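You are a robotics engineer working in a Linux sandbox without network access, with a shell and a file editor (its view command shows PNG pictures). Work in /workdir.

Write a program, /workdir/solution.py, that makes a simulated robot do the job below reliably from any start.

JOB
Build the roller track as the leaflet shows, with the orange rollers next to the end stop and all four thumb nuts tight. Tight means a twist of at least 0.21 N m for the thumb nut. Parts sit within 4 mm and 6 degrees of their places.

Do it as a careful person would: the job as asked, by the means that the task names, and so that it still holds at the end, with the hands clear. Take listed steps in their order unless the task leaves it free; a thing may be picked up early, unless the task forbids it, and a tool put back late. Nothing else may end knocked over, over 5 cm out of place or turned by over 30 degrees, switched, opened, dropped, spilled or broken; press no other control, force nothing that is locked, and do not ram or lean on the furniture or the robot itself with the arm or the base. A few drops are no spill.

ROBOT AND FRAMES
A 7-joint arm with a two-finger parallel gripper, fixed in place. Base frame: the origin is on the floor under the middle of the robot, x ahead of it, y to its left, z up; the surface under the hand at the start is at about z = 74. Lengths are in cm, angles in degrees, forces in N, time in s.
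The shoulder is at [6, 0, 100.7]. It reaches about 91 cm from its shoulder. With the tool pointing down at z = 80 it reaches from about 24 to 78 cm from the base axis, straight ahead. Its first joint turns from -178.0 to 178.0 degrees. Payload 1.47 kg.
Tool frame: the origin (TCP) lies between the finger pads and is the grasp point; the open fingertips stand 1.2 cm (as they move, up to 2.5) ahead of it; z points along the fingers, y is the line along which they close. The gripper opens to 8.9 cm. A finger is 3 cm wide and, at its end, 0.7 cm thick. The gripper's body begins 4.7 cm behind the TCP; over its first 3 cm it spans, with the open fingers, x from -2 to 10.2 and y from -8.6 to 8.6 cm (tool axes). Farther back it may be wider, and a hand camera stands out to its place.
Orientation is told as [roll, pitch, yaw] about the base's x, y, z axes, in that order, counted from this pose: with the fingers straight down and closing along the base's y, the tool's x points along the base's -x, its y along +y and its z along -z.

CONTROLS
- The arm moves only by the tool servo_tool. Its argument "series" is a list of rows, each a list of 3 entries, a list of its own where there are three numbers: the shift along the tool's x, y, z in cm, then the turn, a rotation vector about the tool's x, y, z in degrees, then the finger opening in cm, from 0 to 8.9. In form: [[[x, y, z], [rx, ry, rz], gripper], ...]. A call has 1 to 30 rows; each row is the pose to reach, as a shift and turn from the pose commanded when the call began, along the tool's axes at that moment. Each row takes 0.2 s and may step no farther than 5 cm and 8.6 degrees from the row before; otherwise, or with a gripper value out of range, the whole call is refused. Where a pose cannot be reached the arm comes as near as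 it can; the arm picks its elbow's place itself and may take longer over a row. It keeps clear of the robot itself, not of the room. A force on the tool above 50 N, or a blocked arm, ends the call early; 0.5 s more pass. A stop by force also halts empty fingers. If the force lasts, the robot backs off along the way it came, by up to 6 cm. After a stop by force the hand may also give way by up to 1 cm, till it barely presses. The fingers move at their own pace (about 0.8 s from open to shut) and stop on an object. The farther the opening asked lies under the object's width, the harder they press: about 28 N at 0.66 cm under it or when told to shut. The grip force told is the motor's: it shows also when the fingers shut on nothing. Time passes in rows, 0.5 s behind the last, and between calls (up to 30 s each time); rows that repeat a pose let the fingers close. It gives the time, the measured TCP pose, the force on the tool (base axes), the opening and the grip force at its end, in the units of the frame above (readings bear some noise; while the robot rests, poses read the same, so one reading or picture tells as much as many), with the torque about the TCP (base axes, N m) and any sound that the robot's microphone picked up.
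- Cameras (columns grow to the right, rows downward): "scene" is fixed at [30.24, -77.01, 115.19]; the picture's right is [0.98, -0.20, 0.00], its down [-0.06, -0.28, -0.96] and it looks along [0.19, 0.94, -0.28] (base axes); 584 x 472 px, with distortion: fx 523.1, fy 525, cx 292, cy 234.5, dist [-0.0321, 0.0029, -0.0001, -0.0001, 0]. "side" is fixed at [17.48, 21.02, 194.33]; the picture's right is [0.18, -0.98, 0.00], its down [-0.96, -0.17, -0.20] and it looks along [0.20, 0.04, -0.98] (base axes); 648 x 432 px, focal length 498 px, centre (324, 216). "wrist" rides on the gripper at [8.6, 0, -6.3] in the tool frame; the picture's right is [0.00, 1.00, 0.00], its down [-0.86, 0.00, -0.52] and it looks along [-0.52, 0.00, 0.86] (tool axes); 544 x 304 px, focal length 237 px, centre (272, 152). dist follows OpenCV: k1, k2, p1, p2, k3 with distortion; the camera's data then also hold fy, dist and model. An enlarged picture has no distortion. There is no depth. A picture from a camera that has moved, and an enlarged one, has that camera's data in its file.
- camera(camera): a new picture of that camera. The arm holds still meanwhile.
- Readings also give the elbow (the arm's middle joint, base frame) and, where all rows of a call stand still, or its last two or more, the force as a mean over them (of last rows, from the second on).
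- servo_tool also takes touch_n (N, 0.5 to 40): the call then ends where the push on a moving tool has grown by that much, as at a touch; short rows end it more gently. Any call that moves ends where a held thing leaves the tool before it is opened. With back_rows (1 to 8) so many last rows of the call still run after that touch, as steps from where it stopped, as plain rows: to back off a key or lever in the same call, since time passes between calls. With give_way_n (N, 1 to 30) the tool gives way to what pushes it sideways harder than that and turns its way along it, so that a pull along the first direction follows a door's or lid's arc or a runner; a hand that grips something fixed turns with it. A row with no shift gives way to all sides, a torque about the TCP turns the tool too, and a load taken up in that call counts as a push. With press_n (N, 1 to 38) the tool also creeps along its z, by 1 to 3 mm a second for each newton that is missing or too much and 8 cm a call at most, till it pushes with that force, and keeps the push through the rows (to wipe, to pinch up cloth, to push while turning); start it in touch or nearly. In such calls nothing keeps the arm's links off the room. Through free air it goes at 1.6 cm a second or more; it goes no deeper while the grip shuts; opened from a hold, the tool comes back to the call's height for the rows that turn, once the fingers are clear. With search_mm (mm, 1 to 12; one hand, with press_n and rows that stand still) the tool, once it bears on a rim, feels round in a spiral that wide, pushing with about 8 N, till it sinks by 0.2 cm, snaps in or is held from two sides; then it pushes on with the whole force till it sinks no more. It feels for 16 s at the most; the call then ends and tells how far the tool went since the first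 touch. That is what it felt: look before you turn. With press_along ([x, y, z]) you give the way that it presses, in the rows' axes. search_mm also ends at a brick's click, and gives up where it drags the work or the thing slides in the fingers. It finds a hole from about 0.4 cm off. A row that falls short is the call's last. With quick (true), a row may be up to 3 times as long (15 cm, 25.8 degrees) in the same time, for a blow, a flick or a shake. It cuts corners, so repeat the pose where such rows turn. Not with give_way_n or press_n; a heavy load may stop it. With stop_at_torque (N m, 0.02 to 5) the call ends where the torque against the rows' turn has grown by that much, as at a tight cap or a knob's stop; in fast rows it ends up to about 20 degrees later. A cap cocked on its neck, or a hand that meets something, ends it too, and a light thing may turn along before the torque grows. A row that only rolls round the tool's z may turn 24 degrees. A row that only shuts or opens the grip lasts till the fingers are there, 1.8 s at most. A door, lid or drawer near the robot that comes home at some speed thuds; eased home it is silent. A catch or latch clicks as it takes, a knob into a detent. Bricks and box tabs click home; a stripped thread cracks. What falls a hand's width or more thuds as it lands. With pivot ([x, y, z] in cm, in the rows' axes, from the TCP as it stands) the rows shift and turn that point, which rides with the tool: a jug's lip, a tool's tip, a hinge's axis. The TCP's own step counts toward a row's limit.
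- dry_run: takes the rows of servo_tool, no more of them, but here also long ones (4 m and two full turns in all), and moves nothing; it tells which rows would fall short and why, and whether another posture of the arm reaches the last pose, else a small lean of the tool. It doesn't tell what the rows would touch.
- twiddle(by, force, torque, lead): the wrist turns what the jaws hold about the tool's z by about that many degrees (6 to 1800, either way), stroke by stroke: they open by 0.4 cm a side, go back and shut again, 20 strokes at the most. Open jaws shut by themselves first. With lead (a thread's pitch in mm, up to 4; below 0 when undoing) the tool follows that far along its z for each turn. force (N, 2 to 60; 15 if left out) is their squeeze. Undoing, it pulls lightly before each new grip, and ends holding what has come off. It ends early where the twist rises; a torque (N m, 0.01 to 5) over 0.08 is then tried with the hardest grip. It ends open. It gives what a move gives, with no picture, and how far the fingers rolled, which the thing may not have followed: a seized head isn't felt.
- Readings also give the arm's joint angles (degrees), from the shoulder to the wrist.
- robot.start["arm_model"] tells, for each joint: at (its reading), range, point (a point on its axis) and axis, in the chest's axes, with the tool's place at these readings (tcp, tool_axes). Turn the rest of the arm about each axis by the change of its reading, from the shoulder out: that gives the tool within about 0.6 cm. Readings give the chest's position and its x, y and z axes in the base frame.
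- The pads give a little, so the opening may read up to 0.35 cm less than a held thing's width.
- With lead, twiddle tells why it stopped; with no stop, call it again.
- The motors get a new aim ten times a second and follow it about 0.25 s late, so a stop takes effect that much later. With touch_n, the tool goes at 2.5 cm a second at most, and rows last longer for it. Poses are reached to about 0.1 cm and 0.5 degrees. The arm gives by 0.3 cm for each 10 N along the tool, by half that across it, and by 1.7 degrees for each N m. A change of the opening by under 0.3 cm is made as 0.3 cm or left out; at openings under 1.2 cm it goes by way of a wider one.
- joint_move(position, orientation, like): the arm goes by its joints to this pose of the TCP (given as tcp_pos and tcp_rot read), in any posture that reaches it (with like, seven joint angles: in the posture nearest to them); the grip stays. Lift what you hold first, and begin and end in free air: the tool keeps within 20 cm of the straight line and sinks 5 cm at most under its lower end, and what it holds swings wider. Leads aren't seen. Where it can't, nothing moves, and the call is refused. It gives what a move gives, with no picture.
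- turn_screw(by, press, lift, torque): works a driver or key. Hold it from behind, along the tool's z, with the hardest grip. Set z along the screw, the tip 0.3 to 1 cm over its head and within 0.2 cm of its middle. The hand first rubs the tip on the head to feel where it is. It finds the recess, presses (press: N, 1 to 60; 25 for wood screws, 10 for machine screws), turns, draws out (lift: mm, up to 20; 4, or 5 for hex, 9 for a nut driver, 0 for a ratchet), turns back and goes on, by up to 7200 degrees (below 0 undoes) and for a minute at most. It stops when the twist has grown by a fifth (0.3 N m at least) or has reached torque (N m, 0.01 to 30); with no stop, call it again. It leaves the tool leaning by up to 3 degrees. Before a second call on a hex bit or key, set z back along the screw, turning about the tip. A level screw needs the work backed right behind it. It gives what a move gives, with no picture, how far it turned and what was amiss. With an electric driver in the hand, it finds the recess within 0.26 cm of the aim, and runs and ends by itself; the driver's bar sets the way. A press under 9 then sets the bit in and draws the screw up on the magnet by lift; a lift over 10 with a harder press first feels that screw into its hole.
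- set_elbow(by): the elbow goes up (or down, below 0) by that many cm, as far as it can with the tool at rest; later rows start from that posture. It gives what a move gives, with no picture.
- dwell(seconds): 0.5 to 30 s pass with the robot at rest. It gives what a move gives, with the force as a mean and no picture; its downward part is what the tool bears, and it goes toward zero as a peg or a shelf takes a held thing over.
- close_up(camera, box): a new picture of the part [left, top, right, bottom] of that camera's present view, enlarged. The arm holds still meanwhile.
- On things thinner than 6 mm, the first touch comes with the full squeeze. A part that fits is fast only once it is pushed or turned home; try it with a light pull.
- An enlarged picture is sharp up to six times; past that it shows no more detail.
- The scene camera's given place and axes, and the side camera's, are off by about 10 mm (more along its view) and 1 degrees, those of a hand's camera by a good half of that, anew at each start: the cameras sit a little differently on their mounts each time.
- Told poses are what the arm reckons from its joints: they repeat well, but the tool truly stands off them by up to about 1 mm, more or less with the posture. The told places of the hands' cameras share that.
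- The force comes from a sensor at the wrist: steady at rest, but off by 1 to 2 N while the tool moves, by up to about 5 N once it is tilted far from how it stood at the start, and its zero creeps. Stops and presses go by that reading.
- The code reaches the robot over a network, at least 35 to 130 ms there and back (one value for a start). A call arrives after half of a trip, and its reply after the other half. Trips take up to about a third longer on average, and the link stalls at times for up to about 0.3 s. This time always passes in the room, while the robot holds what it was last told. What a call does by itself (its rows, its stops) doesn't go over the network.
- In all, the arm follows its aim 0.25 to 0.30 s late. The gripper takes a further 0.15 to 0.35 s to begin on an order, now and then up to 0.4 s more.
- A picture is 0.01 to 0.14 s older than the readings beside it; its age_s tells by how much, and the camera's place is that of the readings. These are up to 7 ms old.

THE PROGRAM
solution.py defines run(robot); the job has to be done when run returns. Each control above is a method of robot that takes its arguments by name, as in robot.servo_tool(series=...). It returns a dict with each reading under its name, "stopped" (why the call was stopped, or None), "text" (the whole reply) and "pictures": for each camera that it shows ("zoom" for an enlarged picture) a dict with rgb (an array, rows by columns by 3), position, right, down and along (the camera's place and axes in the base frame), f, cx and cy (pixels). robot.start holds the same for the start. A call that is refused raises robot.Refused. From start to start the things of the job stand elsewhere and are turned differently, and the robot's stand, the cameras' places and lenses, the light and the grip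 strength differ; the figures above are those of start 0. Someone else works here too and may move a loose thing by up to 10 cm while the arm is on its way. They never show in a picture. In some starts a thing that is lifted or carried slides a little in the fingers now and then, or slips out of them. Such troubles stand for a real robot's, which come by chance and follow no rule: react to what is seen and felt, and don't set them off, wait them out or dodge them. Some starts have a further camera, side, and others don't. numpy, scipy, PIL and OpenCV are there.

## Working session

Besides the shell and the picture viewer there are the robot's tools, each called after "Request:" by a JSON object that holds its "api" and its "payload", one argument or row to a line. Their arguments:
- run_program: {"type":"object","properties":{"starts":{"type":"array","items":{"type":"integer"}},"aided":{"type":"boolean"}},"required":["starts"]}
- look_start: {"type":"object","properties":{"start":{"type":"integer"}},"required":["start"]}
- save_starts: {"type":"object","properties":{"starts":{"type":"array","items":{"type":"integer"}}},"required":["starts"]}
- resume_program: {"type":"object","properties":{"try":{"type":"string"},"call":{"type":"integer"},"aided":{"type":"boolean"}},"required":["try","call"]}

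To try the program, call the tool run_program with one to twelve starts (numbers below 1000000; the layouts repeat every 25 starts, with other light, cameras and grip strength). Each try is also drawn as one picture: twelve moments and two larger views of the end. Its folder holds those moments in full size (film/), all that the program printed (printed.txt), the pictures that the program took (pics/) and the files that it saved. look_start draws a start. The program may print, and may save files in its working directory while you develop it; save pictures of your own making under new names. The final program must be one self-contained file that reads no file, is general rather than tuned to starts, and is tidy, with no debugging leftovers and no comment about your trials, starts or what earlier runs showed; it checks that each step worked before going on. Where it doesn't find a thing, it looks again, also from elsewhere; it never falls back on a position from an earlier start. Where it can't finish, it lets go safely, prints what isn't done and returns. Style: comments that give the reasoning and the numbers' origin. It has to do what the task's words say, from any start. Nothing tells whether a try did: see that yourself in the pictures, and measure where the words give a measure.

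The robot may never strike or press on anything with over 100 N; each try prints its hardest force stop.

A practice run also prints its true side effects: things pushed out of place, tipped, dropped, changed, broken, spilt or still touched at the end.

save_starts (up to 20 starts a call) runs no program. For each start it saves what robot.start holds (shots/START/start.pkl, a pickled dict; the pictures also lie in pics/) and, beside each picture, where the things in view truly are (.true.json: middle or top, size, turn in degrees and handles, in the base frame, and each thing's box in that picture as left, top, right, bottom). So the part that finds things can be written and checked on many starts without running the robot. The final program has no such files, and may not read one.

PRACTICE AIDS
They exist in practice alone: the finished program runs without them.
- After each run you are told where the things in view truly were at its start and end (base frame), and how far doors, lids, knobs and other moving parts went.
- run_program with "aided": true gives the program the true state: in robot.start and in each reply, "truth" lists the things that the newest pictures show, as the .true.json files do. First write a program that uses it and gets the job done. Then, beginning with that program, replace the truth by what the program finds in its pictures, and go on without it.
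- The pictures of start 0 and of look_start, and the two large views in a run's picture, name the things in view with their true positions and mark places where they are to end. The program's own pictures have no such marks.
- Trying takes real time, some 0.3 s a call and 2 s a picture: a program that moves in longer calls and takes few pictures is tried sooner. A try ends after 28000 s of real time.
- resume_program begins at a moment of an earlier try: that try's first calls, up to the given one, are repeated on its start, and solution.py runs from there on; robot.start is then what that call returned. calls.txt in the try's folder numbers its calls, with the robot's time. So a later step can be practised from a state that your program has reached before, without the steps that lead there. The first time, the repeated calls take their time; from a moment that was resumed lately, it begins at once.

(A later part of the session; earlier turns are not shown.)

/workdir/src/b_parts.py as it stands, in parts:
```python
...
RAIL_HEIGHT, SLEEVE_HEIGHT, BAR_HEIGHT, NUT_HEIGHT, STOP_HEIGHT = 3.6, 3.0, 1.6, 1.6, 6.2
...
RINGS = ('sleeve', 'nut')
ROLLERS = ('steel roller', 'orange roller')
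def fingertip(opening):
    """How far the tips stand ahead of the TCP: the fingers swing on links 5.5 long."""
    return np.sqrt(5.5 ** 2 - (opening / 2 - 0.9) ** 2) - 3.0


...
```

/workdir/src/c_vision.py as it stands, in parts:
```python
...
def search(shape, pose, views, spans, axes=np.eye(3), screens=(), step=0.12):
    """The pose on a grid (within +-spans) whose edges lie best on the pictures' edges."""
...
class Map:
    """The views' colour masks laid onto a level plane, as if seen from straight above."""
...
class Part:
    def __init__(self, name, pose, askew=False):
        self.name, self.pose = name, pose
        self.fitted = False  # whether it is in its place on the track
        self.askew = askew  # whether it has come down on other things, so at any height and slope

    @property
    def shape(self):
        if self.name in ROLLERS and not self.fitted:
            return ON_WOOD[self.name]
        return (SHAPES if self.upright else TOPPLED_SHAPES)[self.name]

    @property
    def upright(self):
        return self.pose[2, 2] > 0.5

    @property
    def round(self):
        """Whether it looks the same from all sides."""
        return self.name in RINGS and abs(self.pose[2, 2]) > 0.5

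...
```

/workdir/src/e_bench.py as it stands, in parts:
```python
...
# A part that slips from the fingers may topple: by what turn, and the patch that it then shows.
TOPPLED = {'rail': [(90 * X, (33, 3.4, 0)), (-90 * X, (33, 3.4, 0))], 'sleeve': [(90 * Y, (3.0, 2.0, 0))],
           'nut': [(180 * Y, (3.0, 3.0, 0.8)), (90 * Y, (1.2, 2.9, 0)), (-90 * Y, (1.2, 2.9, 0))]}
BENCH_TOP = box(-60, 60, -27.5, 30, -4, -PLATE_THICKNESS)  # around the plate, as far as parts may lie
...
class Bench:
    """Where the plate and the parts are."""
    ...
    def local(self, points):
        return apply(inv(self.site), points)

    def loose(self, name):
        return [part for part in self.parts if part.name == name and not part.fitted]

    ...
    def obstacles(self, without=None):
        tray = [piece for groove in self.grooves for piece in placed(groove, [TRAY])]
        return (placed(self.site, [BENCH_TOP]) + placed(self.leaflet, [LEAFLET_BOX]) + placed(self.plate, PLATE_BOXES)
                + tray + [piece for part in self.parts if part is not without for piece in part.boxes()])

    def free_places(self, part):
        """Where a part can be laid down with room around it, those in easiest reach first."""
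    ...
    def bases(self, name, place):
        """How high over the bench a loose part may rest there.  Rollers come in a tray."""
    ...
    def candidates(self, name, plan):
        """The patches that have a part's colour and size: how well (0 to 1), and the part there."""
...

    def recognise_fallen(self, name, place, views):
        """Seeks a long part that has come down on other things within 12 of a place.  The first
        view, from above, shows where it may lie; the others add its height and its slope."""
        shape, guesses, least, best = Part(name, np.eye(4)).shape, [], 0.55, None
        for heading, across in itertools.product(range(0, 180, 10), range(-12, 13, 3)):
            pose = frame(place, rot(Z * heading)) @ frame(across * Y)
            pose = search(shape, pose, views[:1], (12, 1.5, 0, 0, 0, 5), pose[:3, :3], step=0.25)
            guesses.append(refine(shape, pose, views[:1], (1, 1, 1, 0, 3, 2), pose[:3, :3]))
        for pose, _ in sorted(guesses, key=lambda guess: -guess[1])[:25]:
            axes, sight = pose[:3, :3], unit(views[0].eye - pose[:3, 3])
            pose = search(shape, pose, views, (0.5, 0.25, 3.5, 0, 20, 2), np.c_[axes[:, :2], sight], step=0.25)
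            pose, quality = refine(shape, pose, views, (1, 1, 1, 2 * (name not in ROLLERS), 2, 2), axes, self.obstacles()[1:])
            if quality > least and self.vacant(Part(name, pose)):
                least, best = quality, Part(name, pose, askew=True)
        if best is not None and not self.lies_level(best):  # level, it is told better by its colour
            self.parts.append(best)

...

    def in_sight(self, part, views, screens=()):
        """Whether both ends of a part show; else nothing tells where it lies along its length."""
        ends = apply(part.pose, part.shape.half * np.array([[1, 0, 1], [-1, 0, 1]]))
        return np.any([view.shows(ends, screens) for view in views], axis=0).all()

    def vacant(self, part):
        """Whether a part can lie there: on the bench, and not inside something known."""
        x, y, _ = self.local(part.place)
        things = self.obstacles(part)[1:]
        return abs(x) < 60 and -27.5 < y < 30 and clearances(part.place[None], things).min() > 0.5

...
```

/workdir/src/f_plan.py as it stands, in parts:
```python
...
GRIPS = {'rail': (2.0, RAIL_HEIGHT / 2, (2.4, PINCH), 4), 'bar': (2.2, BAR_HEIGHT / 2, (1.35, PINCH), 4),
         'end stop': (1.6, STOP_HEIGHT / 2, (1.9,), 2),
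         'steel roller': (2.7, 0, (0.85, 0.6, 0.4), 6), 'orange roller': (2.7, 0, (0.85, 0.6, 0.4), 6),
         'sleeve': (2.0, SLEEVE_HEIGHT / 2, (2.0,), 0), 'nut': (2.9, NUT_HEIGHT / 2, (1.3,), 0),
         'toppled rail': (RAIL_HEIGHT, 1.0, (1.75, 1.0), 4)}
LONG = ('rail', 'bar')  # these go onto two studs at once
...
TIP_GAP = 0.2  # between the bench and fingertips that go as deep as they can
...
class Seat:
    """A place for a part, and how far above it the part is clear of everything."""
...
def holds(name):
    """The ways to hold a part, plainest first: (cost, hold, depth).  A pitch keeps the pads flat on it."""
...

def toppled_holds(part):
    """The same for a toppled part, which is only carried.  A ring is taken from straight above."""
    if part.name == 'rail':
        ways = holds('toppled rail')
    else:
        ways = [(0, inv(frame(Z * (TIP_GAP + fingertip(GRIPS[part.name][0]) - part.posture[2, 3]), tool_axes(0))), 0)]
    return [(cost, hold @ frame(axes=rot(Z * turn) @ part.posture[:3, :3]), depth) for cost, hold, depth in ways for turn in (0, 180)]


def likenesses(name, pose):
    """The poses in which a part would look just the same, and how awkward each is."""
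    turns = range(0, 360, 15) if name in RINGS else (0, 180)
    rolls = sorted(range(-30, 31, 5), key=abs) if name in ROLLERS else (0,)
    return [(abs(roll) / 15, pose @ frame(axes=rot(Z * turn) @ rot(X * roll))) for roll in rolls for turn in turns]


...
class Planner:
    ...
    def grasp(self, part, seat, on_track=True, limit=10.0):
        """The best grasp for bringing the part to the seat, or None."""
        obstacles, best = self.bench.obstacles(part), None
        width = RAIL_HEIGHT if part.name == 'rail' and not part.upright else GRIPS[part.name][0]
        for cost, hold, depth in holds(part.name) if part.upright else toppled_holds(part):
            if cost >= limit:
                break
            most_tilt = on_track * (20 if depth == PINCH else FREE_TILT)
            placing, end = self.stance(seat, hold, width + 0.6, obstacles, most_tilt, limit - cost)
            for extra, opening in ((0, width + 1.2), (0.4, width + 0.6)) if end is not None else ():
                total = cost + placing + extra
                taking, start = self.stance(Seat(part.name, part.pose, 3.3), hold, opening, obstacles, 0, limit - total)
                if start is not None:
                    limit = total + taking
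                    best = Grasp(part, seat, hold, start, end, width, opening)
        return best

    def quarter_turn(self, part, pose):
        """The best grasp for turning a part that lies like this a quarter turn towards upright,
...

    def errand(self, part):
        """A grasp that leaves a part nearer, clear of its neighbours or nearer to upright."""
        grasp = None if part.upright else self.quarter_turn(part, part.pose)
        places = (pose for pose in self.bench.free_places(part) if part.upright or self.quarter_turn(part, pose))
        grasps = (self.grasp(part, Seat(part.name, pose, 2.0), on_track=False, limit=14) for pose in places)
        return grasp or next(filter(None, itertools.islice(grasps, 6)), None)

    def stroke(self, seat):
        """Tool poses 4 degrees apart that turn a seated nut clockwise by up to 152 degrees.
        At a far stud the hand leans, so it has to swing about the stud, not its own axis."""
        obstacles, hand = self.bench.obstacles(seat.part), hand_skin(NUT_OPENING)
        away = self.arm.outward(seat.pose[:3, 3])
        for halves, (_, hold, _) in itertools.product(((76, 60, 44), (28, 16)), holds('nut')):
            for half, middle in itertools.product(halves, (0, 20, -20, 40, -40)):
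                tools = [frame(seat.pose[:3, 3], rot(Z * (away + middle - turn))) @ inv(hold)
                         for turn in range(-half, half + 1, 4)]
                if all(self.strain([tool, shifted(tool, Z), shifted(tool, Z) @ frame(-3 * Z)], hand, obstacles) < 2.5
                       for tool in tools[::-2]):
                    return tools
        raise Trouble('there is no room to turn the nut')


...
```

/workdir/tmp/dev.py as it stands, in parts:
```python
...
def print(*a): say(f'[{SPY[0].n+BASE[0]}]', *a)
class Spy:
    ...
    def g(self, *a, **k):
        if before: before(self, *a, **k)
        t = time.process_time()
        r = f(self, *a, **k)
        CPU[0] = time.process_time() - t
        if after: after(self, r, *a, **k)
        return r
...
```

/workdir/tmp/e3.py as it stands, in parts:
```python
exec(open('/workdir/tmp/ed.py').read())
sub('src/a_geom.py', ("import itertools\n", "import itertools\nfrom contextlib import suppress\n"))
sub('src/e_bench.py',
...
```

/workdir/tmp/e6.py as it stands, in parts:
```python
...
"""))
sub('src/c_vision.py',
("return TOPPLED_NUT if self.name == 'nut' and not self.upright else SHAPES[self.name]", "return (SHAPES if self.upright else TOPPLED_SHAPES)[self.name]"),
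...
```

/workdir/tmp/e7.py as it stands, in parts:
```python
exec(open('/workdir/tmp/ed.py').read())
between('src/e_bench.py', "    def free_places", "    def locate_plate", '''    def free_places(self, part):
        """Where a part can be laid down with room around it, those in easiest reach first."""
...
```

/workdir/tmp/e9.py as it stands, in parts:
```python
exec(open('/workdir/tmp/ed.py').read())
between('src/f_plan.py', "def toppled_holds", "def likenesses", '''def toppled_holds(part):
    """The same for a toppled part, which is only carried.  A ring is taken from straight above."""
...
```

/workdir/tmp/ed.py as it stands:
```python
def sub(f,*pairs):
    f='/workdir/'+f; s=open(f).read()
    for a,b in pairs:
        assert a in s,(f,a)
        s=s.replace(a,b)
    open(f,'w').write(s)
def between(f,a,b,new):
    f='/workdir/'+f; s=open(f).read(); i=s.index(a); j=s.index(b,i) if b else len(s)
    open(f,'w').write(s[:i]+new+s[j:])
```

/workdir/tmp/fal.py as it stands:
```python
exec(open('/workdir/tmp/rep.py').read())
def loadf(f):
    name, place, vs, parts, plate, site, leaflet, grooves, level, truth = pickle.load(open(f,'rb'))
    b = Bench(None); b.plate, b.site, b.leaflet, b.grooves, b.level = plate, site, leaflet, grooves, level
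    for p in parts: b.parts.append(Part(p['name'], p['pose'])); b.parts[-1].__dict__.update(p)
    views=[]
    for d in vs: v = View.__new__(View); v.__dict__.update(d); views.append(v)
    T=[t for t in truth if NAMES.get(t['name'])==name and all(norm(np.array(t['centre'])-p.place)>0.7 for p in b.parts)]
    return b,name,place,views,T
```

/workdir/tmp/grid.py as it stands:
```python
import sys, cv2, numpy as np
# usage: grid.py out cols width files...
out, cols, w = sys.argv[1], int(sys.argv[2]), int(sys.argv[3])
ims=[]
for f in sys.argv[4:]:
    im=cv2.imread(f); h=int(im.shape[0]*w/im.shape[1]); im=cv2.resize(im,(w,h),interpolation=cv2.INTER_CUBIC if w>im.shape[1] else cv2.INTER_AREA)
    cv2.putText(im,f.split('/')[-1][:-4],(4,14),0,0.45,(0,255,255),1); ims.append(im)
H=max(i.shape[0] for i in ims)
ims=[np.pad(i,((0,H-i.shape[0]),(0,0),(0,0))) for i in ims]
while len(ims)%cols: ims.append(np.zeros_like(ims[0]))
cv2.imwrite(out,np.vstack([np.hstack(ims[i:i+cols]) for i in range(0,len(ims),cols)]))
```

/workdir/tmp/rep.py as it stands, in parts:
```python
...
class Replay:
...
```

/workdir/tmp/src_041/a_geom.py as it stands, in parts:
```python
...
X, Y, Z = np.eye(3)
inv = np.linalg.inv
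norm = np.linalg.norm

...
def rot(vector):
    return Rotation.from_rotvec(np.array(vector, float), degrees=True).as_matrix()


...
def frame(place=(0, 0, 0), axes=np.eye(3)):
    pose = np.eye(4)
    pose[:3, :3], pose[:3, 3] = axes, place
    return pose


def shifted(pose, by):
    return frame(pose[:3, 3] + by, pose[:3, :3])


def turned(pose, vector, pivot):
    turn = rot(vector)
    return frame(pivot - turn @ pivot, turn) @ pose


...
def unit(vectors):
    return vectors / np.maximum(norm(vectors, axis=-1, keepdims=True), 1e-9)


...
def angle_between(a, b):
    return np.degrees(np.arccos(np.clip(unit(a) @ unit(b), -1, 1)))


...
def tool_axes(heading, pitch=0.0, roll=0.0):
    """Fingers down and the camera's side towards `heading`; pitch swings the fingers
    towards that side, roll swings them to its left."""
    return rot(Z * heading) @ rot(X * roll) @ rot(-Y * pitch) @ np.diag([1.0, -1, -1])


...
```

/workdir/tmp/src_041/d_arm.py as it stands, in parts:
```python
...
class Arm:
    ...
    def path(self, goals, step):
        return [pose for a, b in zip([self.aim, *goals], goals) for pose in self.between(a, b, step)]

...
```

Request:
{"api": "run_program", "payload": {
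  "starts": [100,101,103,104,108,111],
  "aided": true
}}

```text
start 100: the program ran to its end; ended at 496 s after 253 calls; force stops 0; side effects: none; picture: runs/043_start100/film.png
truly, at the start (base frame, cm): slotted side rail middle [22.8, 70.9, 75.8], turned 40.0 degrees; guide bar middle [25.1, 54.0, 74.8], turned 46.0 degrees; slotted side rail middle [26.9, 48.7, 75.8], turned 47.0 degrees; guide bar middle [22.5, 60.8, 74.8], turned 44.0 degrees; steel roller middle [69.9, -10.3, 76.2], turned 0.0 degrees; steel roller middle [74.0, -0.3, 76.2], turned 0.0 degrees; steel roller middle [76.1, 4.6, 76.2], turned 0.0 degrees; steel roller middle [80.2, 14.6, 76.2], turned 0.0 degrees; brake roller middle [71.9, -5.3, 76.2], turned 0.0 degrees; brake roller middle [78.1, 9.6, 76.2], turned 0.0 degrees; spacer sleeve middle [20.8, 28.8, 75.5], turned -58.0 degrees; spacer sleeve middle [37.2, 15.3, 75.5], turned -129.0 degrees; spacer sleeve middle [34.8, 25.6, 75.5], turned 39.0 degrees; spacer sleeve middle [54.3, 6.1, 75.5], turned -62.0 degrees; end stop middle [47.7, 7.7, 77.1], turned -44.0 degrees; thumb nut middle [20.0, 34.0, 74.8], turned 136.0 degrees
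truly, at the end (base frame, cm): slotted side rail middle [45.3, 25.5, 76.6], turned -45.0 degrees; guide bar middle [25.1, 54.0, 74.8], turned 46.0 degrees; slotted side rail middle [57.3, 37.5, 76.6], turned -45.0 degrees; guide bar middle [22.5, 60.8, 74.8], turned 44.0 degrees; steel roller middle [69.9, -10.3, 76.2], turned 0.0 degrees; steel roller middle [74.0, -0.3, 76.2], turned 0.0 degrees; steel roller middle [76.1, 4.6, 76.2], turned 0.0 degrees; steel roller middle [80.2, 14.6, 76.2], turned 0.0 degrees; brake roller middle [71.9, -5.3, 76.2], turned 0.0 degrees; brake roller middle [78.1, 9.6, 76.2], turned 0.0 degrees; spacer sleeve middle [20.8, 28.8, 75.5], turned -58.0 degrees; spacer sleeve middle [37.2, 15.3, 75.5], turned -129.0 degrees; spacer sleeve middle [34.8, 25.6, 75.5], turned 39.0 degrees; spacer sleeve middle [54.3, 6.1, 75.5], turned -62.0 degrees; end stop middle [47.7, 7.7, 77.1], turned -44.0 degrees; thumb nut middle [20.0, 34.0, 74.8], turned 136.0 degrees
[85] ['heard: thud']
DROP rail 0.73 [-0.01  6.29 12.44]
[86] Trouble: dropped
FALLEN none cpu190 [(array([-2.87,  1.3 ,  1.77]), -36.0, 0)]
[175] ['heard: thud']
DROP rail 0.16 [-45.5    1.42  12.36]
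[176] Trouble: dropped
FALLEN none cpu204 [(array([-55.4 ,   7.9 ,   0.97]), 39.0, 180)]
ALL IN

start 101: the program ran to its end; ended at 816 s after 404 calls; force stops 0; side effects: none; picture: runs/043_start101/film.png
truly, at the start (base frame, cm): slotted side rail middle [62.5, 18.5, 75.8], turned 0.0 degrees; guide bar middle [60.8, 31.6, 74.8], turned 0.0 degrees; slotted side rail middle [59.9, 23.7, 75.8], turned 6.0 degrees; guide bar middle [60.3, 36.6, 74.8], turned 1.0 degrees; steel roller middle [54.6, -42.2, 76.2], turned 0.0 degrees; steel roller middle [65.4, -42.1, 76.2], turned 0.0 degrees; steel roller middle [70.8, -42.0, 76.2], turned 0.0 degrees; steel roller middle [81.6, -41.9, 76.2], turned 0.0 degrees; brake roller middle [60.0, -42.1, 76.2], turned 0.0 degrees; brake roller middle [76.2, -42.0, 76.2], turned 0.0 degrees; spacer sleeve middle [51.7, -5.8, 75.5], turned -60.0 degrees; spacer sleeve middle [54.1, 10.8, 75.5], turned 81.0 degrees; spacer sleeve middle [48.5, -16.9, 75.5], turned -112.0 degrees; spacer sleeve middle [52.0, -27.8, 75.5], turned -49.0 degrees; end stop middle [49.8, -11.7, 77.1], turned -97.0 degrees; thumb nut middle [46.5, 11.3, 74.8], turned -57.0 degrees
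truly, at the end (base frame, cm): slotted side rail middle [77.0, -4.0, 76.6], turned -90.0 degrees; guide bar middle [60.8, 31.7, 74.8], turned 0.0 degrees; slotted side rail middle [51.0, -31.1, 75.5], turned 86.0 degrees; guide bar middle [60.2, 37.7, 74.8], turned -3.0 degrees; steel roller middle [54.6, -42.2, 76.2], turned 1.0 degrees; steel roller middle [65.4, -42.1, 76.2], turned -66.0 degrees; steel roller middle [70.8, -42.0, 76.2], turned -66.0 degrees; steel roller middle [81.6, -41.9, 76.2], turned -66.0 degrees; brake roller middle [60.0, -42.1, 76.2], turned -66.0 degrees; brake roller middle [76.2, -42.0, 76.2], turned -66.0 degrees; spacer sleeve middle [51.7, -5.8, 75.5], turned -60.0 degrees; spacer sleeve middle [54.1, 10.8, 75.5], turned 81.0 degrees; spacer sleeve middle [47.6, -16.6, 75.5], turned -100.0 degrees; spacer sleeve middle [58.4, -26.9, 75.5], turned -84.0 degrees; end stop middle [49.8, -11.7, 77.1], turned -97.0 degrees; thumb nut middle [46.5, 11.3, 74.8], turned -57.0 degrees
DROP rail 0.37 [-13.84  -3.36  12.39]
[78] Trouble: dropped
FALLEN none cpu193 [(array([-28.62,  -5.73,   3.03]), -25.0, 97)]
[146] Trouble: the rail is not where it was
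FALLEN none cpu203 [(array([-31.22,  -5.53,   0.23]), 2.0, 90)]
DROP rail 0.33 [ 19.25 -17.18  12.36]
[236] Trouble: dropped
FALLEN none cpu115 [(array([ 27.1 , -17.41,   0.73]), 86.0, 74)]
[276] Trouble: the rail is not where it was
FALLEN none cpu108 [(array([ 27.1 , -17.41,   0.73]), 86.0, 74)]
[318] Trouble: the rail is not where it was
FALLEN none cpu121 [(array([ 27.1 , -17.41,   0.73]), 86.0, 74)]
[360] Trouble: the rail is not where it was
FALLEN none cpu122 [(array([ 27.1 , -17.41,   0.73]), 86.0, 74)]
[402] Trouble: the rail is not where it was
FAILED Trouble('six tries at one step have failed')

start 103: the program ran to its end; ended at 479 s after 254 calls; force stops 0; side effects: none; picture: runs/043_start103/film.png
truly, at the start (base frame, cm): slotted side rail middle [71.2, 29.6, 75.8], turned -1.0 degrees; guide bar middle [64.0, 40.4, 74.8], turned 0.0 degrees; slotted side rail middle [75.9, 34.7, 75.8], turned -179.0 degrees; guide bar middle [68.5, 51.9, 74.8], turned 28.0 degrees; steel roller middle [56.9, -33.2, 76.2], turned 0.0 degrees; steel roller middle [67.6, -31.7, 76.2], turned 0.0 degrees; steel roller middle [73.0, -31.0, 76.2], turned 0.0 degrees; steel roller middle [83.7, -29.5, 76.2], turned 0.0 degrees; brake roller middle [62.3, -32.4, 76.2], turned 0.0 degrees; brake roller middle [78.4, -30.2, 76.2], turned 0.0 degrees; spacer sleeve middle [48.1, -3.0, 75.5], turned -176.0 degrees; spacer sleeve middle [61.7, -15.6, 75.5], turned 156.0 degrees; spacer sleeve middle [59.9, 23.7, 75.5], turned 38.0 degrees; spacer sleeve middle [68.4, -14.5, 75.5], turned -103.0 degrees; end stop middle [55.3, -11.1, 77.1], turned 11.0 degrees; thumb nut middle [51.8, 23.1, 74.8], turned 15.0 degrees
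truly, at the end (base frame, cm): slotted side rail middle [82.1, 6.0, 76.6], turned 90.0 degrees; guide bar middle [64.0, 40.4, 74.8], turned 0.0 degrees; slotted side rail middle [65.0, 5.9, 76.6], turned -90.0 degrees; guide bar middle [68.5, 51.9, 74.8], turned 28.0 degrees; steel roller middle [56.9, -33.2, 76.2], turned 0.0 degrees; steel roller middle [67.6, -31.7, 76.2], turned 0.0 degrees; steel roller middle [73.0, -31.0, 76.2], turned 0.0 degrees; steel roller middle [83.7, -29.5, 76.2], turned 0.0 degrees; brake roller middle [62.3, -32.4, 76.2], turned 0.0 degrees; brake roller middle [78.4, -30.2, 76.2], turned 0.0 degrees; spacer sleeve middle [48.1, -3.0, 75.5], turned -176.0 degrees; spacer sleeve middle [61.7, -15.6, 75.5], turned 156.0 degrees; spacer sleeve middle [59.9, 23.7, 75.5], turned 38.0 degrees; spacer sleeve middle [68.4, -14.5, 75.5], turned -103.0 degrees; end stop middle [55.3, -11.1, 77.1], turned 11.0 degrees; thumb nut middle [51.8, 23.1, 74.8], turned 15.0 degrees
[74] ['heard: thud']
DROP rail 0.45 [-9.22  0.15 12.43]
[75] Trouble: dropped
FALLEN none cpu189 [(array([-14.54,  -1.35,   1.77]), 32.0, 0)]
DROP rail 0.62 [-3.82 -6.99 12.4 ]
[175] Trouble: dropped
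FALLEN none cpu198 [(array([-11.14,  -3.65,   1.77]), -124.0, 0)]
ALL IN

start 104: the program ran to its end; ended at 824 s after 409 calls; force stops 0; side effects: none; picture: runs/043_start104/film.png
truly, at the start (base frame, cm): slotted side rail middle [60.7, 8.6, 75.8], turned 6.0 degrees; guide bar middle [62.6, 19.9, 74.8], turned 1.0 degrees; slotted side rail middle [70.5, 15.5, 75.8], turned 0.0 degrees; guide bar middle [63.8, 26.2, 74.8], turned -7.0 degrees; steel roller middle [49.4, -53.4, 76.2], turned 0.0 degrees; steel roller middle [60.0, -51.9, 76.2], turned 0.0 degrees; steel roller middle [65.4, -51.1, 76.2], turned 0.0 degrees; steel roller middle [76.1, -49.6, 76.2], turned 0.0 degrees; brake roller middle [54.7, -52.7, 76.2], turned 0.0 degrees; brake roller middle [70.7, -50.4, 76.2], turned 0.0 degrees; spacer sleeve middle [48.3, -10.6, 75.5], turned 86.0 degrees; spacer sleeve middle [42.4, -2.8, 75.5], turned 151.0 degrees; spacer sleeve middle [54.7, -3.2, 75.5], turned -63.0 degrees; spacer sleeve middle [53.0, -33.5, 75.5], turned 9.0 degrees; end stop middle [49.9, -27.1, 77.1], turned 75.0 degrees; thumb nut middle [47.9, 1.1, 74.8], turned 143.0 degrees
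truly, at the end (base frame, cm): slotted side rail middle [57.1, -12.1, 75.5], turned -88.0 degrees; guide bar middle [62.6, 19.9, 74.8], turned 1.0 degrees; slotted side rail middle [77.0, -14.1, 76.6], turned -90.0 degrees; guide bar middle [63.8, 26.2, 74.8], turned -7.0 degrees; steel roller middle [49.4, -53.4, 76.2], turned 0.0 degrees; steel roller middle [60.0, -51.9, 76.2], turned 0.0 degrees; steel roller middle [65.4, -51.1, 76.2], turned 0.0 degrees; steel roller middle [76.1, -49.6, 76.2], turned 0.0 degrees; brake roller middle [54.7, -52.7, 76.2], turned 0.0 degrees; brake roller middle [70.7, -50.4, 76.2], turned 0.0 degrees; spacer sleeve middle [48.3, -10.6, 75.5], turned 86.0 degrees; spacer sleeve middle [42.4, -2.8, 75.5], turned 151.0 degrees; spacer sleeve middle [51.8, -3.5, 75.5], turned -64.0 degrees; spacer sleeve middle [53.0, -33.5, 75.5], turned 9.0 degrees; end stop middle [49.8, -27.1, 77.1], turned 75.0 degrees; thumb nut middle [45.3, 6.5, 74.8], turned 132.0 degrees
[75] ['heard: thud']
DROP rail 0.32 [-12.94  -3.58  12.37]
[76] Trouble: dropped
FALLEN none cpu193 [(array([-19.79,  -7.98,   0.22]), 23.0, 90)]
DROP rail 0.79 [-0.01 -8.5  12.44]
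[188] Trouble: dropped
FALLEN none cpu201 [(array([ -1.89, -11.37,   0.72]), -88.0, 103)]
[245] Trouble: the rail is not where it was
FALLEN none cpu115 [(array([ -1.89, -11.37,   0.72]), -88.0, 103)]
[287] Trouble: the rail is not where it was
FALLEN none cpu111 [(array([ -1.89, -11.37,   0.72]), -88.0, 103)]
[326] Trouble: the rail is not where it was
FALLEN none cpu116 [(array([ -1.89, -11.37,   0.72]), -88.0, 103)]
[368] Trouble: the rail is not where it was
FALLEN none cpu129 [(array([ -1.89, -11.37,   0.72]), -88.0, 103)]
[408] Trouble: the rail is not where it was
FAILED Trouble('six tries at one step have failed')

start 108: the program ran to its end; ended at 519 s after 253 calls; force stops 0; side effects: none; picture: runs/043_start108/film.png
truly, at the start (base frame, cm): slotted side rail middle [58.9, 24.7, 75.8], turned 178.0 degrees; guide bar middle [64.2, 35.4, 74.8], turned 1.0 degrees; slotted side rail middle [68.5, 29.6, 75.8], turned 2.0 degrees; guide bar middle [57.9, 40.7, 74.8], turned 1.0 degrees; steel roller middle [53.2, -33.7, 76.2], turned 180.0 degrees; steel roller middle [63.8, -35.7, 76.2], turned 180.0 degrees; steel roller middle [69.1, -36.7, 76.2], turned 180.0 degrees; steel roller middle [79.7, -38.7, 76.2], turned 180.0 degrees; brake roller middle [58.5, -34.7, 76.2], turned 180.0 degrees; brake roller middle [74.4, -37.7, 76.2], turned 180.0 degrees; spacer sleeve middle [47.3, 46.3, 75.5], turned 41.0 degrees; spacer sleeve middle [49.6, -2.7, 75.5], turned 48.0 degrees; spacer sleeve middle [45.2, -11.2, 75.5], turned 55.0 degrees; spacer sleeve middle [55.3, -20.1, 75.5], turned -76.0 degrees; end stop middle [41.1, -26.4, 77.1], turned 147.0 degrees; thumb nut middle [39.8, 19.1, 74.8], turned -79.0 degrees
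truly, at the end (base frame, cm): slotted side rail middle [72.1, 1.0, 76.6], turned -90.0 degrees; guide bar middle [64.0, 37.7, 74.8], turned -1.0 degrees; slotted side rail middle [55.0, 1.0, 76.6], turned -90.0 degrees; guide bar middle [57.9, 40.7, 74.8], turned 1.0 degrees; steel roller middle [53.2, -33.7, 76.2], turned 180.0 degrees; steel roller middle [63.8, -35.7, 76.2], turned 180.0 degrees; steel roller middle [69.1, -36.7, 76.2], turned 180.0 degrees; steel roller middle [79.7, -38.7, 76.2], turned 180.0 degrees; brake roller middle [58.5, -34.7, 76.2], turned 180.0 degrees; brake roller middle [74.4, -37.7, 76.2], turned 180.0 degrees; spacer sleeve middle [47.3, 46.3, 75.5], turned 41.0 degrees; spacer sleeve middle [49.6, -2.7, 75.5], turned 48.0 degrees; spacer sleeve middle [45.2, -11.2, 75.5], turned 55.0 degrees; spacer sleeve middle [55.3, -20.1, 75.5], turned -76.0 degrees; end stop middle [41.1, -26.4, 77.1], turned 147.0 degrees; thumb nut middle [39.8, 19.1, 74.8], turned -79.0 degrees
[75] ['heard: thud']
DROP rail 0.50 [-6.36  0.16 12.41]
[76] Trouble: dropped
FALLEN none cpu197 [(array([-12.31,  -1.6 ,   1.81]), -138.0, 0)]
[152] ['heard: thud']
DROP rail 0.28 [-21.01  -0.82  12.39]
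[153] Trouble: dropped
FALLEN none cpu194 [(array([-30.01,   0.81,   0.21]), 7.0, 90)]
ALL IN

start 111: the program ran to its end; ended at 476 s after 229 calls; force stops 0; side effects: none; picture: runs/043_start111/film.png
truly, at the start (base frame, cm): slotted side rail middle [55.1, 8.0, 75.8], turned -3.0 degrees; guide bar middle [51.8, 20.1, 74.8], turned 0.0 degrees; slotted side rail middle [59.5, 14.6, 75.8], turned 6.0 degrees; guide bar middle [61.8, 29.8, 74.8], turned 173.0 degrees; steel roller middle [45.3, -45.3, 76.2], turned 0.0 degrees; steel roller middle [55.6, -48.6, 76.2], turned 0.0 degrees; steel roller middle [60.7, -50.3, 76.2], turned 0.0 degrees; steel roller middle [71.0, -53.6, 76.2], turned 0.0 degrees; brake roller middle [50.5, -47.0, 76.2], turned 0.0 degrees; brake roller middle [65.9, -52.0, 76.2], turned 0.0 degrees; spacer sleeve middle [36.4, -19.9, 75.5], turned 122.0 degrees; spacer sleeve middle [37.6, -14.7, 75.5], turned -85.0 degrees; spacer sleeve middle [60.3, -34.7, 75.5], turned 44.0 degrees; spacer sleeve middle [33.7, -38.1, 75.5], turned 56.0 degrees; end stop middle [37.3, -31.9, 77.1], turned -86.0 degrees; thumb nut middle [42.8, -2.2, 74.8], turned 21.0 degrees
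truly, at the end (base frame, cm): slotted side rail middle [67.0, -14.1, 76.6], turned -90.0 degrees; guide bar middle [51.8, 20.1, 74.8], turned 0.0 degrees; slotted side rail middle [49.9, -14.0, 76.6], turned -90.0 degrees; guide bar middle [61.8, 29.8, 74.8], turned 173.0 degrees; steel roller middle [45.3, -45.3, 76.2], turned 0.0 degrees; steel roller middle [55.6, -48.6, 76.2], turned 0.0 degrees; steel roller middle [60.7, -50.3, 76.2], turned 0.0 degrees; steel roller middle [71.0, -53.6, 76.2], turned 0.0 degrees; brake roller middle [50.5, -47.0, 76.2], turned 0.0 degrees; brake roller middle [65.9, -52.0, 76.2], turned 0.0 degrees; spacer sleeve middle [36.4, -19.9, 75.5], turned 122.0 degrees; spacer sleeve middle [37.6, -14.7, 75.5], turned -85.0 degrees; spacer sleeve middle [60.3, -34.7, 75.5], turned 44.0 degrees; spacer sleeve middle [33.7, -38.1, 75.5], turned 56.0 degrees; end stop middle [37.3, -31.9, 77.1], turned -86.0 degrees; thumb nut middle [42.8, -2.2, 74.8], turned 21.0 degrees
DROP rail 0.08 [-21.98  -3.46  12.44]
[82] Trouble: dropped
FALLEN none cpu197 [(array([-22.23,  -3.6 ,   0.92]), -2.0, 0)]
[161] ['heard: thud']
DROP rail 0.32 [-17.8   -2.66  12.35]
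[162] Trouble: dropped
FALLEN none cpu199 [(array([-24.13,  -1.8 ,   0.92]), -8.0, 0)]
ALL IN
```

```bash
cd /workdir; for s in 100 101 104 108; do echo == $s; grep "ERRAND\|MEASURE rail fitted\|MEASURE rail loose" runs/043_start$s/log.txt | cut -c1-170; done; python3 tmp/grid.py tmp/g.png 3 520 $(ls runs/043_start100/ov_*seat.jpg | tail -1) $(ls runs/043_start101/pics/*zoom.png | sort -V | tail -8 | head -1) $(ls runs/043_start104/pics/*zoom.png | sort -V | tail -8 | head -1)
```

```text
== 100
MEASURE rail loose [0.02 0.01 0.  ] [ 0.    0.   -0.05] q1.00 TRUE[-0.03  0.05 -0.03] yaw47.0 tilt0
MEASURE rail fitted [0.   0.25 0.63] [ 0.    0.   -0.05] q0.21 4 TRUE[-7.11 -3.06 -0.03] yaw-36.0 tilt0
MEASURE rail loose [0.05 0.   0.  ] [ 0.    0.   -0.03] q0.97 TRUE[-0.08  0.09 -0.03] yaw-36.0 tilt0
MEASURE rail fitted [0.   0.02 0.01] [0.   0.   0.01] q0.80 1 TRUE[-0.01  0.04 -0.03] yaw-45.0 tilt0
MEASURE rail loose [ 0.01 -0.    0.  ] [ 0.    0.   -0.07] q0.95 TRUE[-0.02  0.03 -0.03] yaw40.0 tilt0
MEASURE rail loose [0.02 0.03 0.  ] [0.   0.   0.04] q0.51 TRUE[ 0.    0.14 -0.03] yaw39.0 tilt180
MEASURE rail fitted [-0.   -0.03 -0.04] [0.   0.   0.07] q0.55 4 TRUE[ 0.    0.06 -0.03] yaw-45.0 tilt180
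== 101
MEASURE rail loose [-0.07 -0.04  0.  ] [0. 0. 0.] q0.87 TRUE[0.06 0.02 0.03] yaw6.0 tilt0
MEASURE rail loose [-0.05  0.01  0.  ] [ 0.    0.   -0.03] q0.91 TRUE[-0.    0.03  0.03] yaw2.0 tilt0
MEASURE rail fitted [-0.   -0.01  0.09] [ 0.    0.   -0.07] q0.73 1 TRUE[0.03 0.05 0.03] yaw-90.0 tilt0
ERRAND rail (np.float64(0.0), np.float64(0.0), array([-31.24,  -5.53,   0.2 ]), array([ 32. , -23. ,   0.2])) cpu2.3
MEASURE rail loose [0.01 0.   0.  ] [ 0.   -0.01  0.  ] q1.00 TRUE[-0.   -0.02  0.03] yaw2.0 tilt90
ERRAND rail (np.float64(0.0), np.float64(1.0), array([ 32.04, -22.97,   0.2 ]), array([ 32.04, -22.97,   1.5 ])) cpu1.1
MEASURE rail loose [-0.02  0.    0.01] [-0.   -0.01  0.  ] q0.94 TRUE[0.07 0.03 0.03] yaw90.0 tilt90
MEASURE rail loose [ 0.02 -0.    0.  ] [ 0.    0.   -0.01] q0.94 TRUE[ 0.03 -0.05  0.03] yaw89.0 tilt0
== 104
MEASURE rail loose [0.01 0.   0.  ] [ 0.   0.  -0.1] q0.94 TRUE[ 0.04 -0.05  0.02] yaw6.0 tilt0
MEASURE rail loose [ 0.01 -0.03  0.  ] [ 0.    0.   -0.04] q0.85 TRUE[ 0.04 -0.04  0.02] yaw0.0 tilt0
MEASURE rail fitted [ 0.    0.01 -0.02] [0.   0.   0.08] q0.63 1 TRUE[ 0.03 -0.09  0.02] yaw-90.0 tilt0
ERRAND rail (np.float64(0.0), np.float64(0.0), array([-19.8 ,  -8.06,   0.2 ]), array([-26. ,  -5. ,   0.2])) cpu1.4
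MEASURE rail loose [ 0.01  0.   -0.02] [ 0.   0.1 -0. ] q0.99 TRUE[ 0.07 -0.01  0.02] yaw23.0 tilt90
ERRAND rail (np.float64(0.0), np.float64(1.0), array([-26.04,  -5.02,   0.2 ]), array([-26.04,  -5.02,   1.5 ])) cpu1.3
MEASURE rail loose [-0.01  0.    0.  ] [ 0.   -0.06  0.  ] q0.89 TRUE[ 0.03 -0.05  0.02] yaw0.0 tilt90
MEASURE rail loose [-0.01 -0.02  0.  ] [ 0.    0.   -0.06] q0.92 TRUE[ 0.04 -0.06  0.02] yaw0.0 tilt0
MEASURE rail fitted [ 0.    0.04 -0.01] [0.   0.   0.32] q0.11 4 TRUE[-2.87  1.89 -1.08] yaw-88.0 tilt103
== 108
MEASURE rail loose [ 0.02 -0.03  0.  ] [0.   0.   0.03] q0.94 TRUE[0.05 0.02 0.01] yaw178.0 tilt0
MEASURE rail loose [-0.17 -0.01  0.  ] [0.   0.   0.03] q0.88 TRUE[-0.04 -0.05  0.01] yaw-138.0 tilt0
MEASURE rail fitted [0.   0.05 0.09] [ 0.    0.   -0.03] q0.93 1 TRUE[0.1  0.01 0.01] yaw-90.0 tilt0
MEASURE rail loose [-0.06  0.06  0.  ] [0.   0.   0.05] q0.89 TRUE[0.04 0.01 0.01] yaw2.0 tilt0
ERRAND rail (np.float64(0.0), np.float64(0.0), array([-30.04,   0.76,   0.2 ]), array([ 42. , -17. ,   0.2])) cpu3.0
MEASURE rail loose [-0.04  0.    0.08] [-0.   -0.07  0.  ] q0.90 TRUE[ 0.05 -0.03  0.01] yaw7.0 tilt90
ERRAND rail (np.float64(0.0), np.float64(1.0), array([ 41.99, -17.1 ,   0.2 ]), array([ 41.99, -17.1 ,   1.5 ])) cpu0.8
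MEASURE rail loose [0.08 0.   0.03] [-0.   -0.04  0.  ] q0.94 TRUE[0.08 0.01 0.01] yaw90.0 tilt90
MEASURE rail loose [ 0.07 -0.03  0.  ] [0.   0.   0.06] q0.87 TRUE[0.06 0.02 0.01] yaw90.0 tilt0
MEASURE rail fitted [ 0.   -0.08  0.1 ] [ 0.    0.   -0.06] q0.92 1 TRUE[-0.    0.01  0.01] yaw-90.0 tilt0
```

View /workdir/tmp/g.png

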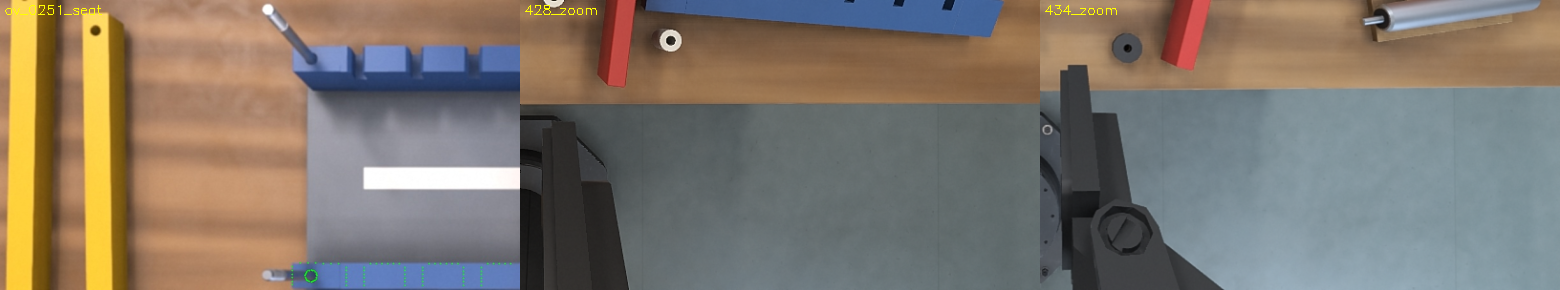

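```bash
cd /workdir; cat > tmp/e10.py <<'E'
exec(open('/workdir/tmp/ed.py').read())
sub('src/a_geom.py', ("inv = np.linalg.inv\n", "SQUARE_TURNS = np.round(Rotation.create_group('O').as_matrix())  # the 24 ways to lay a box square\ninv = np.linalg.inv\n"))
between('src/c_vision.py', "    @property\n    def posture", "    @property\n    def place", '''    @property
    def posture(self):
        """Its axes with heading and slope taken out, and the height of its middle as it rests so."""
        axes = max(SQUARE_TURNS, key=lambda turn: (rot(Z * self.heading) @ turn * self.pose[:3, :3]).sum())
        return frame(Z * (abs(axes[2]) @ self.shape.half), axes)

''')
sub('src/c_vision.py', ("return self.pose[2, 2] > 0.5", "return self.pose[2, 2] > 0.7"))
sub('src/e_bench.py',
("""TOPPLED = {'rail': [(90 * X, (33, 3.4, 0)), (-90 * X, (33, 3.4, 0))], 'sleeve': [(90 * Y, (3.0, 2.0, 0))],
""", """TOPPLED = {'rail': [(180 * X, (33, 2.0, 0)), (90 * X, (33, 3.4, 0)), (-90 * X, (33, 3.4, 0))],
           'sleeve': [(90 * Y, (3.0, 2.0, 0))],
"""))
between('src/e_bench.py', "    def recognise_fallen", "    def in_sight", '''    def outlines(self, name, place, view):
        """Level parts that look like something within 12 of a place, the best likeness first.  Steel
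        is as grey as the plate, so rollers are sought everywhere instead of by their colour."""
        if name in ROLLERS:
            parts = [Part(name, frame(place, rot(Z * heading)) @ frame(across * Y))
                     for heading, across in itertools.product(range(0, 180, 10), range(-12, 13, 3))]
        else:
            parts = [part for _, part in self.candidates(name, Map([view], place - 35, place + 35))]
        likeness = {}
        for part in parts:
            axes = rot(Z * part.heading)
            pose = search(part.shape, part.pose, [view], (12, 1.5, 0, 0, 0, 5), axes, step=0.25)
            part.pose, likeness[part] = refine(part.shape, pose, [view], (1, 1, 1, 0, 3, 2), axes)
        return sorted(parts, key=lambda part: -likeness[part])

    def recognise_fallen(self, name, place, views):
        """Seeks a long part that has come down on other things near a place.  The first view,
        from above, shows where it may lie; the others add its height, slope and roll."""
        least, best, rolls = 0.55, None, name not in ROLLERS
        for part, roll in itertools.product(self.outlines(name, place, views[0])[:25], (-20, 0, 20) if rolls else (0,)):
            axes, sight = rot(Z * part.heading), unit(views[0].eye - part.place)
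            pose = search(part.shape, turned(part.pose, roll * axes[:, 0], part.place), views,
                          (0.5, 0.25, 3.5, 0, 20, 2), np.c_[axes[:, :2], sight], step=0.25)
            pose, quality = refine(part.shape, pose, views, (1, 1, 1, 15 * rolls, 2, 2), axes, self.obstacles()[1:])
            if quality > least and self.vacant(Part(name, pose)):
                least, best = quality, Part(name, pose, askew=True)
        if best is not None and not self.lies_level(best):  # a level one is left to the usual search
            self.parts.append(best)

    def lies_level(self, part):
        """Whether a part rests squarely on the bench, the plate or the tray, within 3 degrees and 0.4."""
        height = part.place[2] - self.level - part.posture[2, 3]
        return (angle_between(part.pose[2, :3], part.posture[2, :3]) < 3
                and min(abs(height - base) for base in self.bases(part.name, part.place[:2])) < 0.4)

''')
E
python3 tmp/e10.py; cat > tmp/t58.py <<'E'
exec(open('/workdir/tmp/fal.py').read())
import sys
ll=Bench.lies_level
def lv(s,p): r=ll(s,p); B[0]=p,r; return r
Bench.lies_level=lv; B=[None]
_r=refine; Q=[]
def refine(shape,pose,views,*a,**k):
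    r=_r(shape,pose,views,*a,**k)
    if len(views)>1: Q.append(round(r[1],2))
    return r
for f in sys.argv[1:]:
    b,name,place,views,T=loadf(f); t=time.process_time(); B[0]=None; Q.clear()
    b.recognise_fallen(name,place,views); p=B[0] and B[0][0]
    print(f[5:-4],name,[(b.local(t['centre']),t['yaw'],t['tilt']) for t in T],'->',p and (b.local(p.place),round(p.heading),round(angle_between(p.pose[:3,2],Z)),'level' if B[0][1] else 'askew'),sorted(Q)[::-1][:5],f'{time.process_time()-t:.0f}s',flush=True)
E
F=$(ls runs/043_start{100,103,108,111}/fallen_* ; ls runs/043_start101/fallen_* | sort -V | head -3;  ls runs/043_start104/fallen_* | sort -V | head -2); echo $F | xargs -n 7 -P 2 timeout 560 python3 tmp/t58.py
```

```text
043_start100/fallen_140 rail [(array([-2.87,  1.3 ,  1.77]), -36.0, 0)] -> (array([-2.76,  1.28,  1.84]), 145, 1, 'level') [np.float64(0.88), np.float64(0.88), np.float64(0.71), np.float64(0.49), np.float64(0.48)] 47s
043_start111/fallen_202 rail [(array([-24.13,  -1.8 ,   0.92]), -8.0, 0)] -> (array([-24.09,  -1.79,   0.99]), 172, 0, 'level') [np.float64(0.96), np.float64(0.95), np.float64(0.95), np.float64(0.95), np.float64(0.94)] 85s
043_start100/fallen_219 rail [(array([-55.4 ,   7.9 ,   0.97]), 39.0, 180)] -> (array([-0.04,  9.02, -2.77]), 137, 157, 'askew') [np.float64(0.84), np.float64(0.82), np.float64(0.76), np.float64(0.75), np.float64(0.74)] 84s
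043_start101/fallen_119 rail [(array([-28.62,  -5.73,   3.03]), -25.0, 97)] -> (array([-28.65,  -5.73,   3.02]), 155, 97, 'askew') [np.float64(0.91), np.float64(0.91), np.float64(0.91), np.float64(0.78), np.float64(0.78)] 109s
043_start103/fallen_115 rail [(array([-14.54,  -1.35,   1.77]), 32.0, 0)] -> (array([-14.51,  -1.26,   1.76]), 32, 0, 'level') [np.float64(0.97), np.float64(0.97), np.float64(0.96), np.float64(0.95), np.float64(0.95)] 86s
043_start103/fallen_225 rail [(array([-11.14,  -3.65,   1.77]), -124.0, 0)] -> (array([-11.13,  -3.6 ,   1.83]), 56, 0, 'level') [np.float64(0.99), np.float64(0.99), np.float64(0.95), np.float64(0.95), np.float64(0.95)] 73s
043_start101/fallen_186 rail [(array([-31.22,  -5.53,   0.23]), 2.0, 90)] -> (array([-31.29,  -5.52,   0.17]), 2, 89, 'level') [np.float64(0.96), np.float64(0.9), np.float64(0.89), np.float64(0.89), np.float64(0.83)] 99s
043_start101/fallen_276 rail [(array([ 27.1 , -17.41,   0.73]), 86.0, 74)] -> (array([ 27.08, -17.42,   0.66]), 85, 75, 'askew') [np.float64(1.0), np.float64(0.91), np.float64(0.82), np.float64(0.82), np.float64(0.82)] 77s
043_start108/fallen_115 rail [(array([-12.31,  -1.6 ,   1.81]), -138.0, 0)] -> (array([-12.28,  -1.59,   1.77]), 42, 0, 'level') [np.float64(0.95), np.float64(0.95), np.float64(0.94), np.float64(0.92), np.float64(0.92)] 81s
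043_start108/fallen_192 rail [(array([-30.01,   0.81,   0.21]), 7.0, 90)] -> (array([-30.11,   0.78,   0.21]), 7, 90, 'level') [np.float64(0.93), np.float64(0.92), np.float64(0.82), np.float64(0.82), np.float64(0.82)] 87s
043_start104/fallen_116 rail [(array([-19.79,  -7.98,   0.22]), 23.0, 90)] -> (array([-19.78,  -8.04,   0.24]), 23, 93, 'askew') [np.float64(0.9), np.float64(0.9), np.float64(0.9), np.float64(0.84), np.float64(0.84)] 93s
```

```bash
cd /workdir; cat > tmp/e11.py <<'E'
exec(open('/workdir/tmp/ed.py').read())
sub('src/e_bench.py',
("""            if quality > least and self.vacant(Part(name, pose)):
                least, best = quality, Part(name, pose, askew=True)
""", """            found = Part(name, pose, askew=True)
            if quality > least and self.vacant(found) and self.in_sight(found, views, self.obstacles()):
                least, best = quality, found
"""))
sub('src/c_vision.py',
('''    @property
    def round(self):''', '''    @property
    def inverted(self):
        return self.pose[2, 2] < -0.7

    @property
    def round(self):'''))
sub('src/f_plan.py',
("""         'toppled rail': (RAIL_HEIGHT, 1.0, (1.75, 1.0), 4)}""", """         'rail on its side': (RAIL_HEIGHT, 1.0, (1.75, 1.0), 4)}"""),
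("""        obstacles, best = self.bench.obstacles(part), None
        width = RAIL_HEIGHT if part.name == 'rail' and not part.upright else GRIPS[part.name][0]
        for cost, hold, depth in holds(part.name) if part.upright else toppled_holds(part):
""", """        obstacles, width, best = self.bench.obstacles(part), GRIPS[lying_as(part)][0], None
        for cost, hold, depth in holds(part.name) if part.upright else toppled_holds(part):
"""))
between('src/f_plan.py', "def toppled_holds", "def likenesses", '''def lying_as(part):
    return 'rail on its side' if part.name == 'rail' and not (part.upright or part.inverted) else part.name


def toppled_holds(part):
    """The same for a toppled part, which is only carried.  A ring is taken from straight above."""
    if part.name in RINGS:
        tcp = Z * (TIP_GAP + fingertip(GRIPS[part.name][0]) - part.posture[2, 3])
        ways = [(0, inv(frame(tcp, tool_axes(0))), 0)]
    else:
        ways = holds(lying_as(part))
    return [(cost, hold @ frame(axes=rot(Z * turn) @ part.posture[:3, :3]), depth)
            for cost, hold, depth in ways for turn in (0, 180)]


''')
between('src/f_plan.py', "    def errand", "    def stroke", '''    def errand(self, part):
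        """A grasp that leaves a part nearer, clear of its neighbours or nearer to upright."""
        grasp, places = None, self.bench.free_places(part)
        if part.name == 'rail' and part.inverted:  # set down 29 degrees or more aslant, it settles onto its side
            places = [shifted(turned(pose, 40 * side * pose[:3, 0], pose[:3, 3]), 0.25 * Z) for pose in places for side in (1, -1)]
        elif not part.upright:
            grasp = None if part.askew else self.quarter_turn(part, part.pose)
            places = (pose for pose in places if self.quarter_turn(part, pose))
        grasps = (self.grasp(part, Seat(part.name, pose, 2.0), on_track=False, limit=14) for pose in places)
        return grasp or next(filter(None, itertools.islice(grasps, 12)), None)

''')
E
python3 tmp/e11.py; cat > tmp/t59.py <<'E'
exec(open('/workdir/tmp/rep.py').read())
runs={}
for d in sorted(glob.glob('/workdir/runs/03[378]_start*')): runs[int(d.split('start')[1])%25]=os.path.basename(d)
for L,run in sorted(runs.items()):
    r=Replay(run); out=[]
    for which in (0,1):
        job=r.job(r.states[1][1]); b=job.bench; p=b.loose('rail')[0]
        if which: p.pose=min(r.job(r.states[0][1]).bench.loose('rail'),key=lambda p:norm(p.place-job.arm.shoulder)).pose
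        p.pose=p.pose@frame(axes=rot(X*180)); t=time.time(); g=job.planner.errand(p)
        out.append('NONE' if g is None else f'{b.local(g.end[:3,3])[:2].round()} {time.time()-t:.0f}s')
    print(L,out,flush=True)
E
(timeout 560 python3 tmp/t59.py > tmp/o1.txt &) ; timeout 500 python3 tmp/t58.py runs/043_start100/fallen_219.pkl $(ls runs/043_start104/fallen_* | sort -V | sed -n 2p) runs/040_start82/fallen_175.pkl; cat tmp/o1.txt
```

```text
043_start100/fallen_219 rail [(array([-55.4 ,   7.9 ,   0.97]), 39.0, 180)] -> (array([-55.23,   7.91,   1.  ]), 39, 178, 'level') [np.float64(0.84), np.float64(0.82), np.float64(0.76), np.float64(0.75), np.float64(0.74)] 122s
043_start104/fallen_245 rail [(array([ -1.89, -11.37,   0.72]), -88.0, 103)] -> (array([ -1.89, -11.34,   0.72]), 92, 104, 'askew') [np.float64(0.99), np.float64(0.99), np.float64(0.91), np.float64(0.91), np.float64(0.9)] 128s
040_start82/fallen_175 steel roller [(array([-4.09, -1.53,  3.37]), -89.0, 106)] -> (array([-4.05, -1.56,  3.41]), 32, 17, 'askew') [np.float64(0.6), np.float64(0.59), np.float64(0.49), np.float64(0.43), np.float64(0.42)] 53s
0 ['[-28.  -8.] 4s', '[-28.  -8.] 3s']
1 ['[ 26. -23.] 2s', '[ 26. -23.] 2s']
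2 ['[-20.  -8.] 3s', '[-20.  -8.] 2s']
3 ['[ 28. -23.] 6s', '[ 28. -23.] 5s']
4 ['[-20.  -8.] 3s', '[-20.  -8.] 3s']
5 ['[-42. -20.] 2s', '[-42. -20.] 2s']
6 ['[ 32. -23.] 6s', '[ 32. -23.] 2s']
7 ['[-28.  -8.] 4s', '[-28.  -8.] 3s']
8 ['[ 34. -17.] 4s', '[ 34. -17.] 5s']
9 ['[ 28. -23.] 2s', '[ 28. -23.] 2s']
10 ['[-26.  -8.] 4s', '[-26.  -8.] 3s']
11 ['[-30.  -5.] 1s', '[-30.  -5.] 2s']
```

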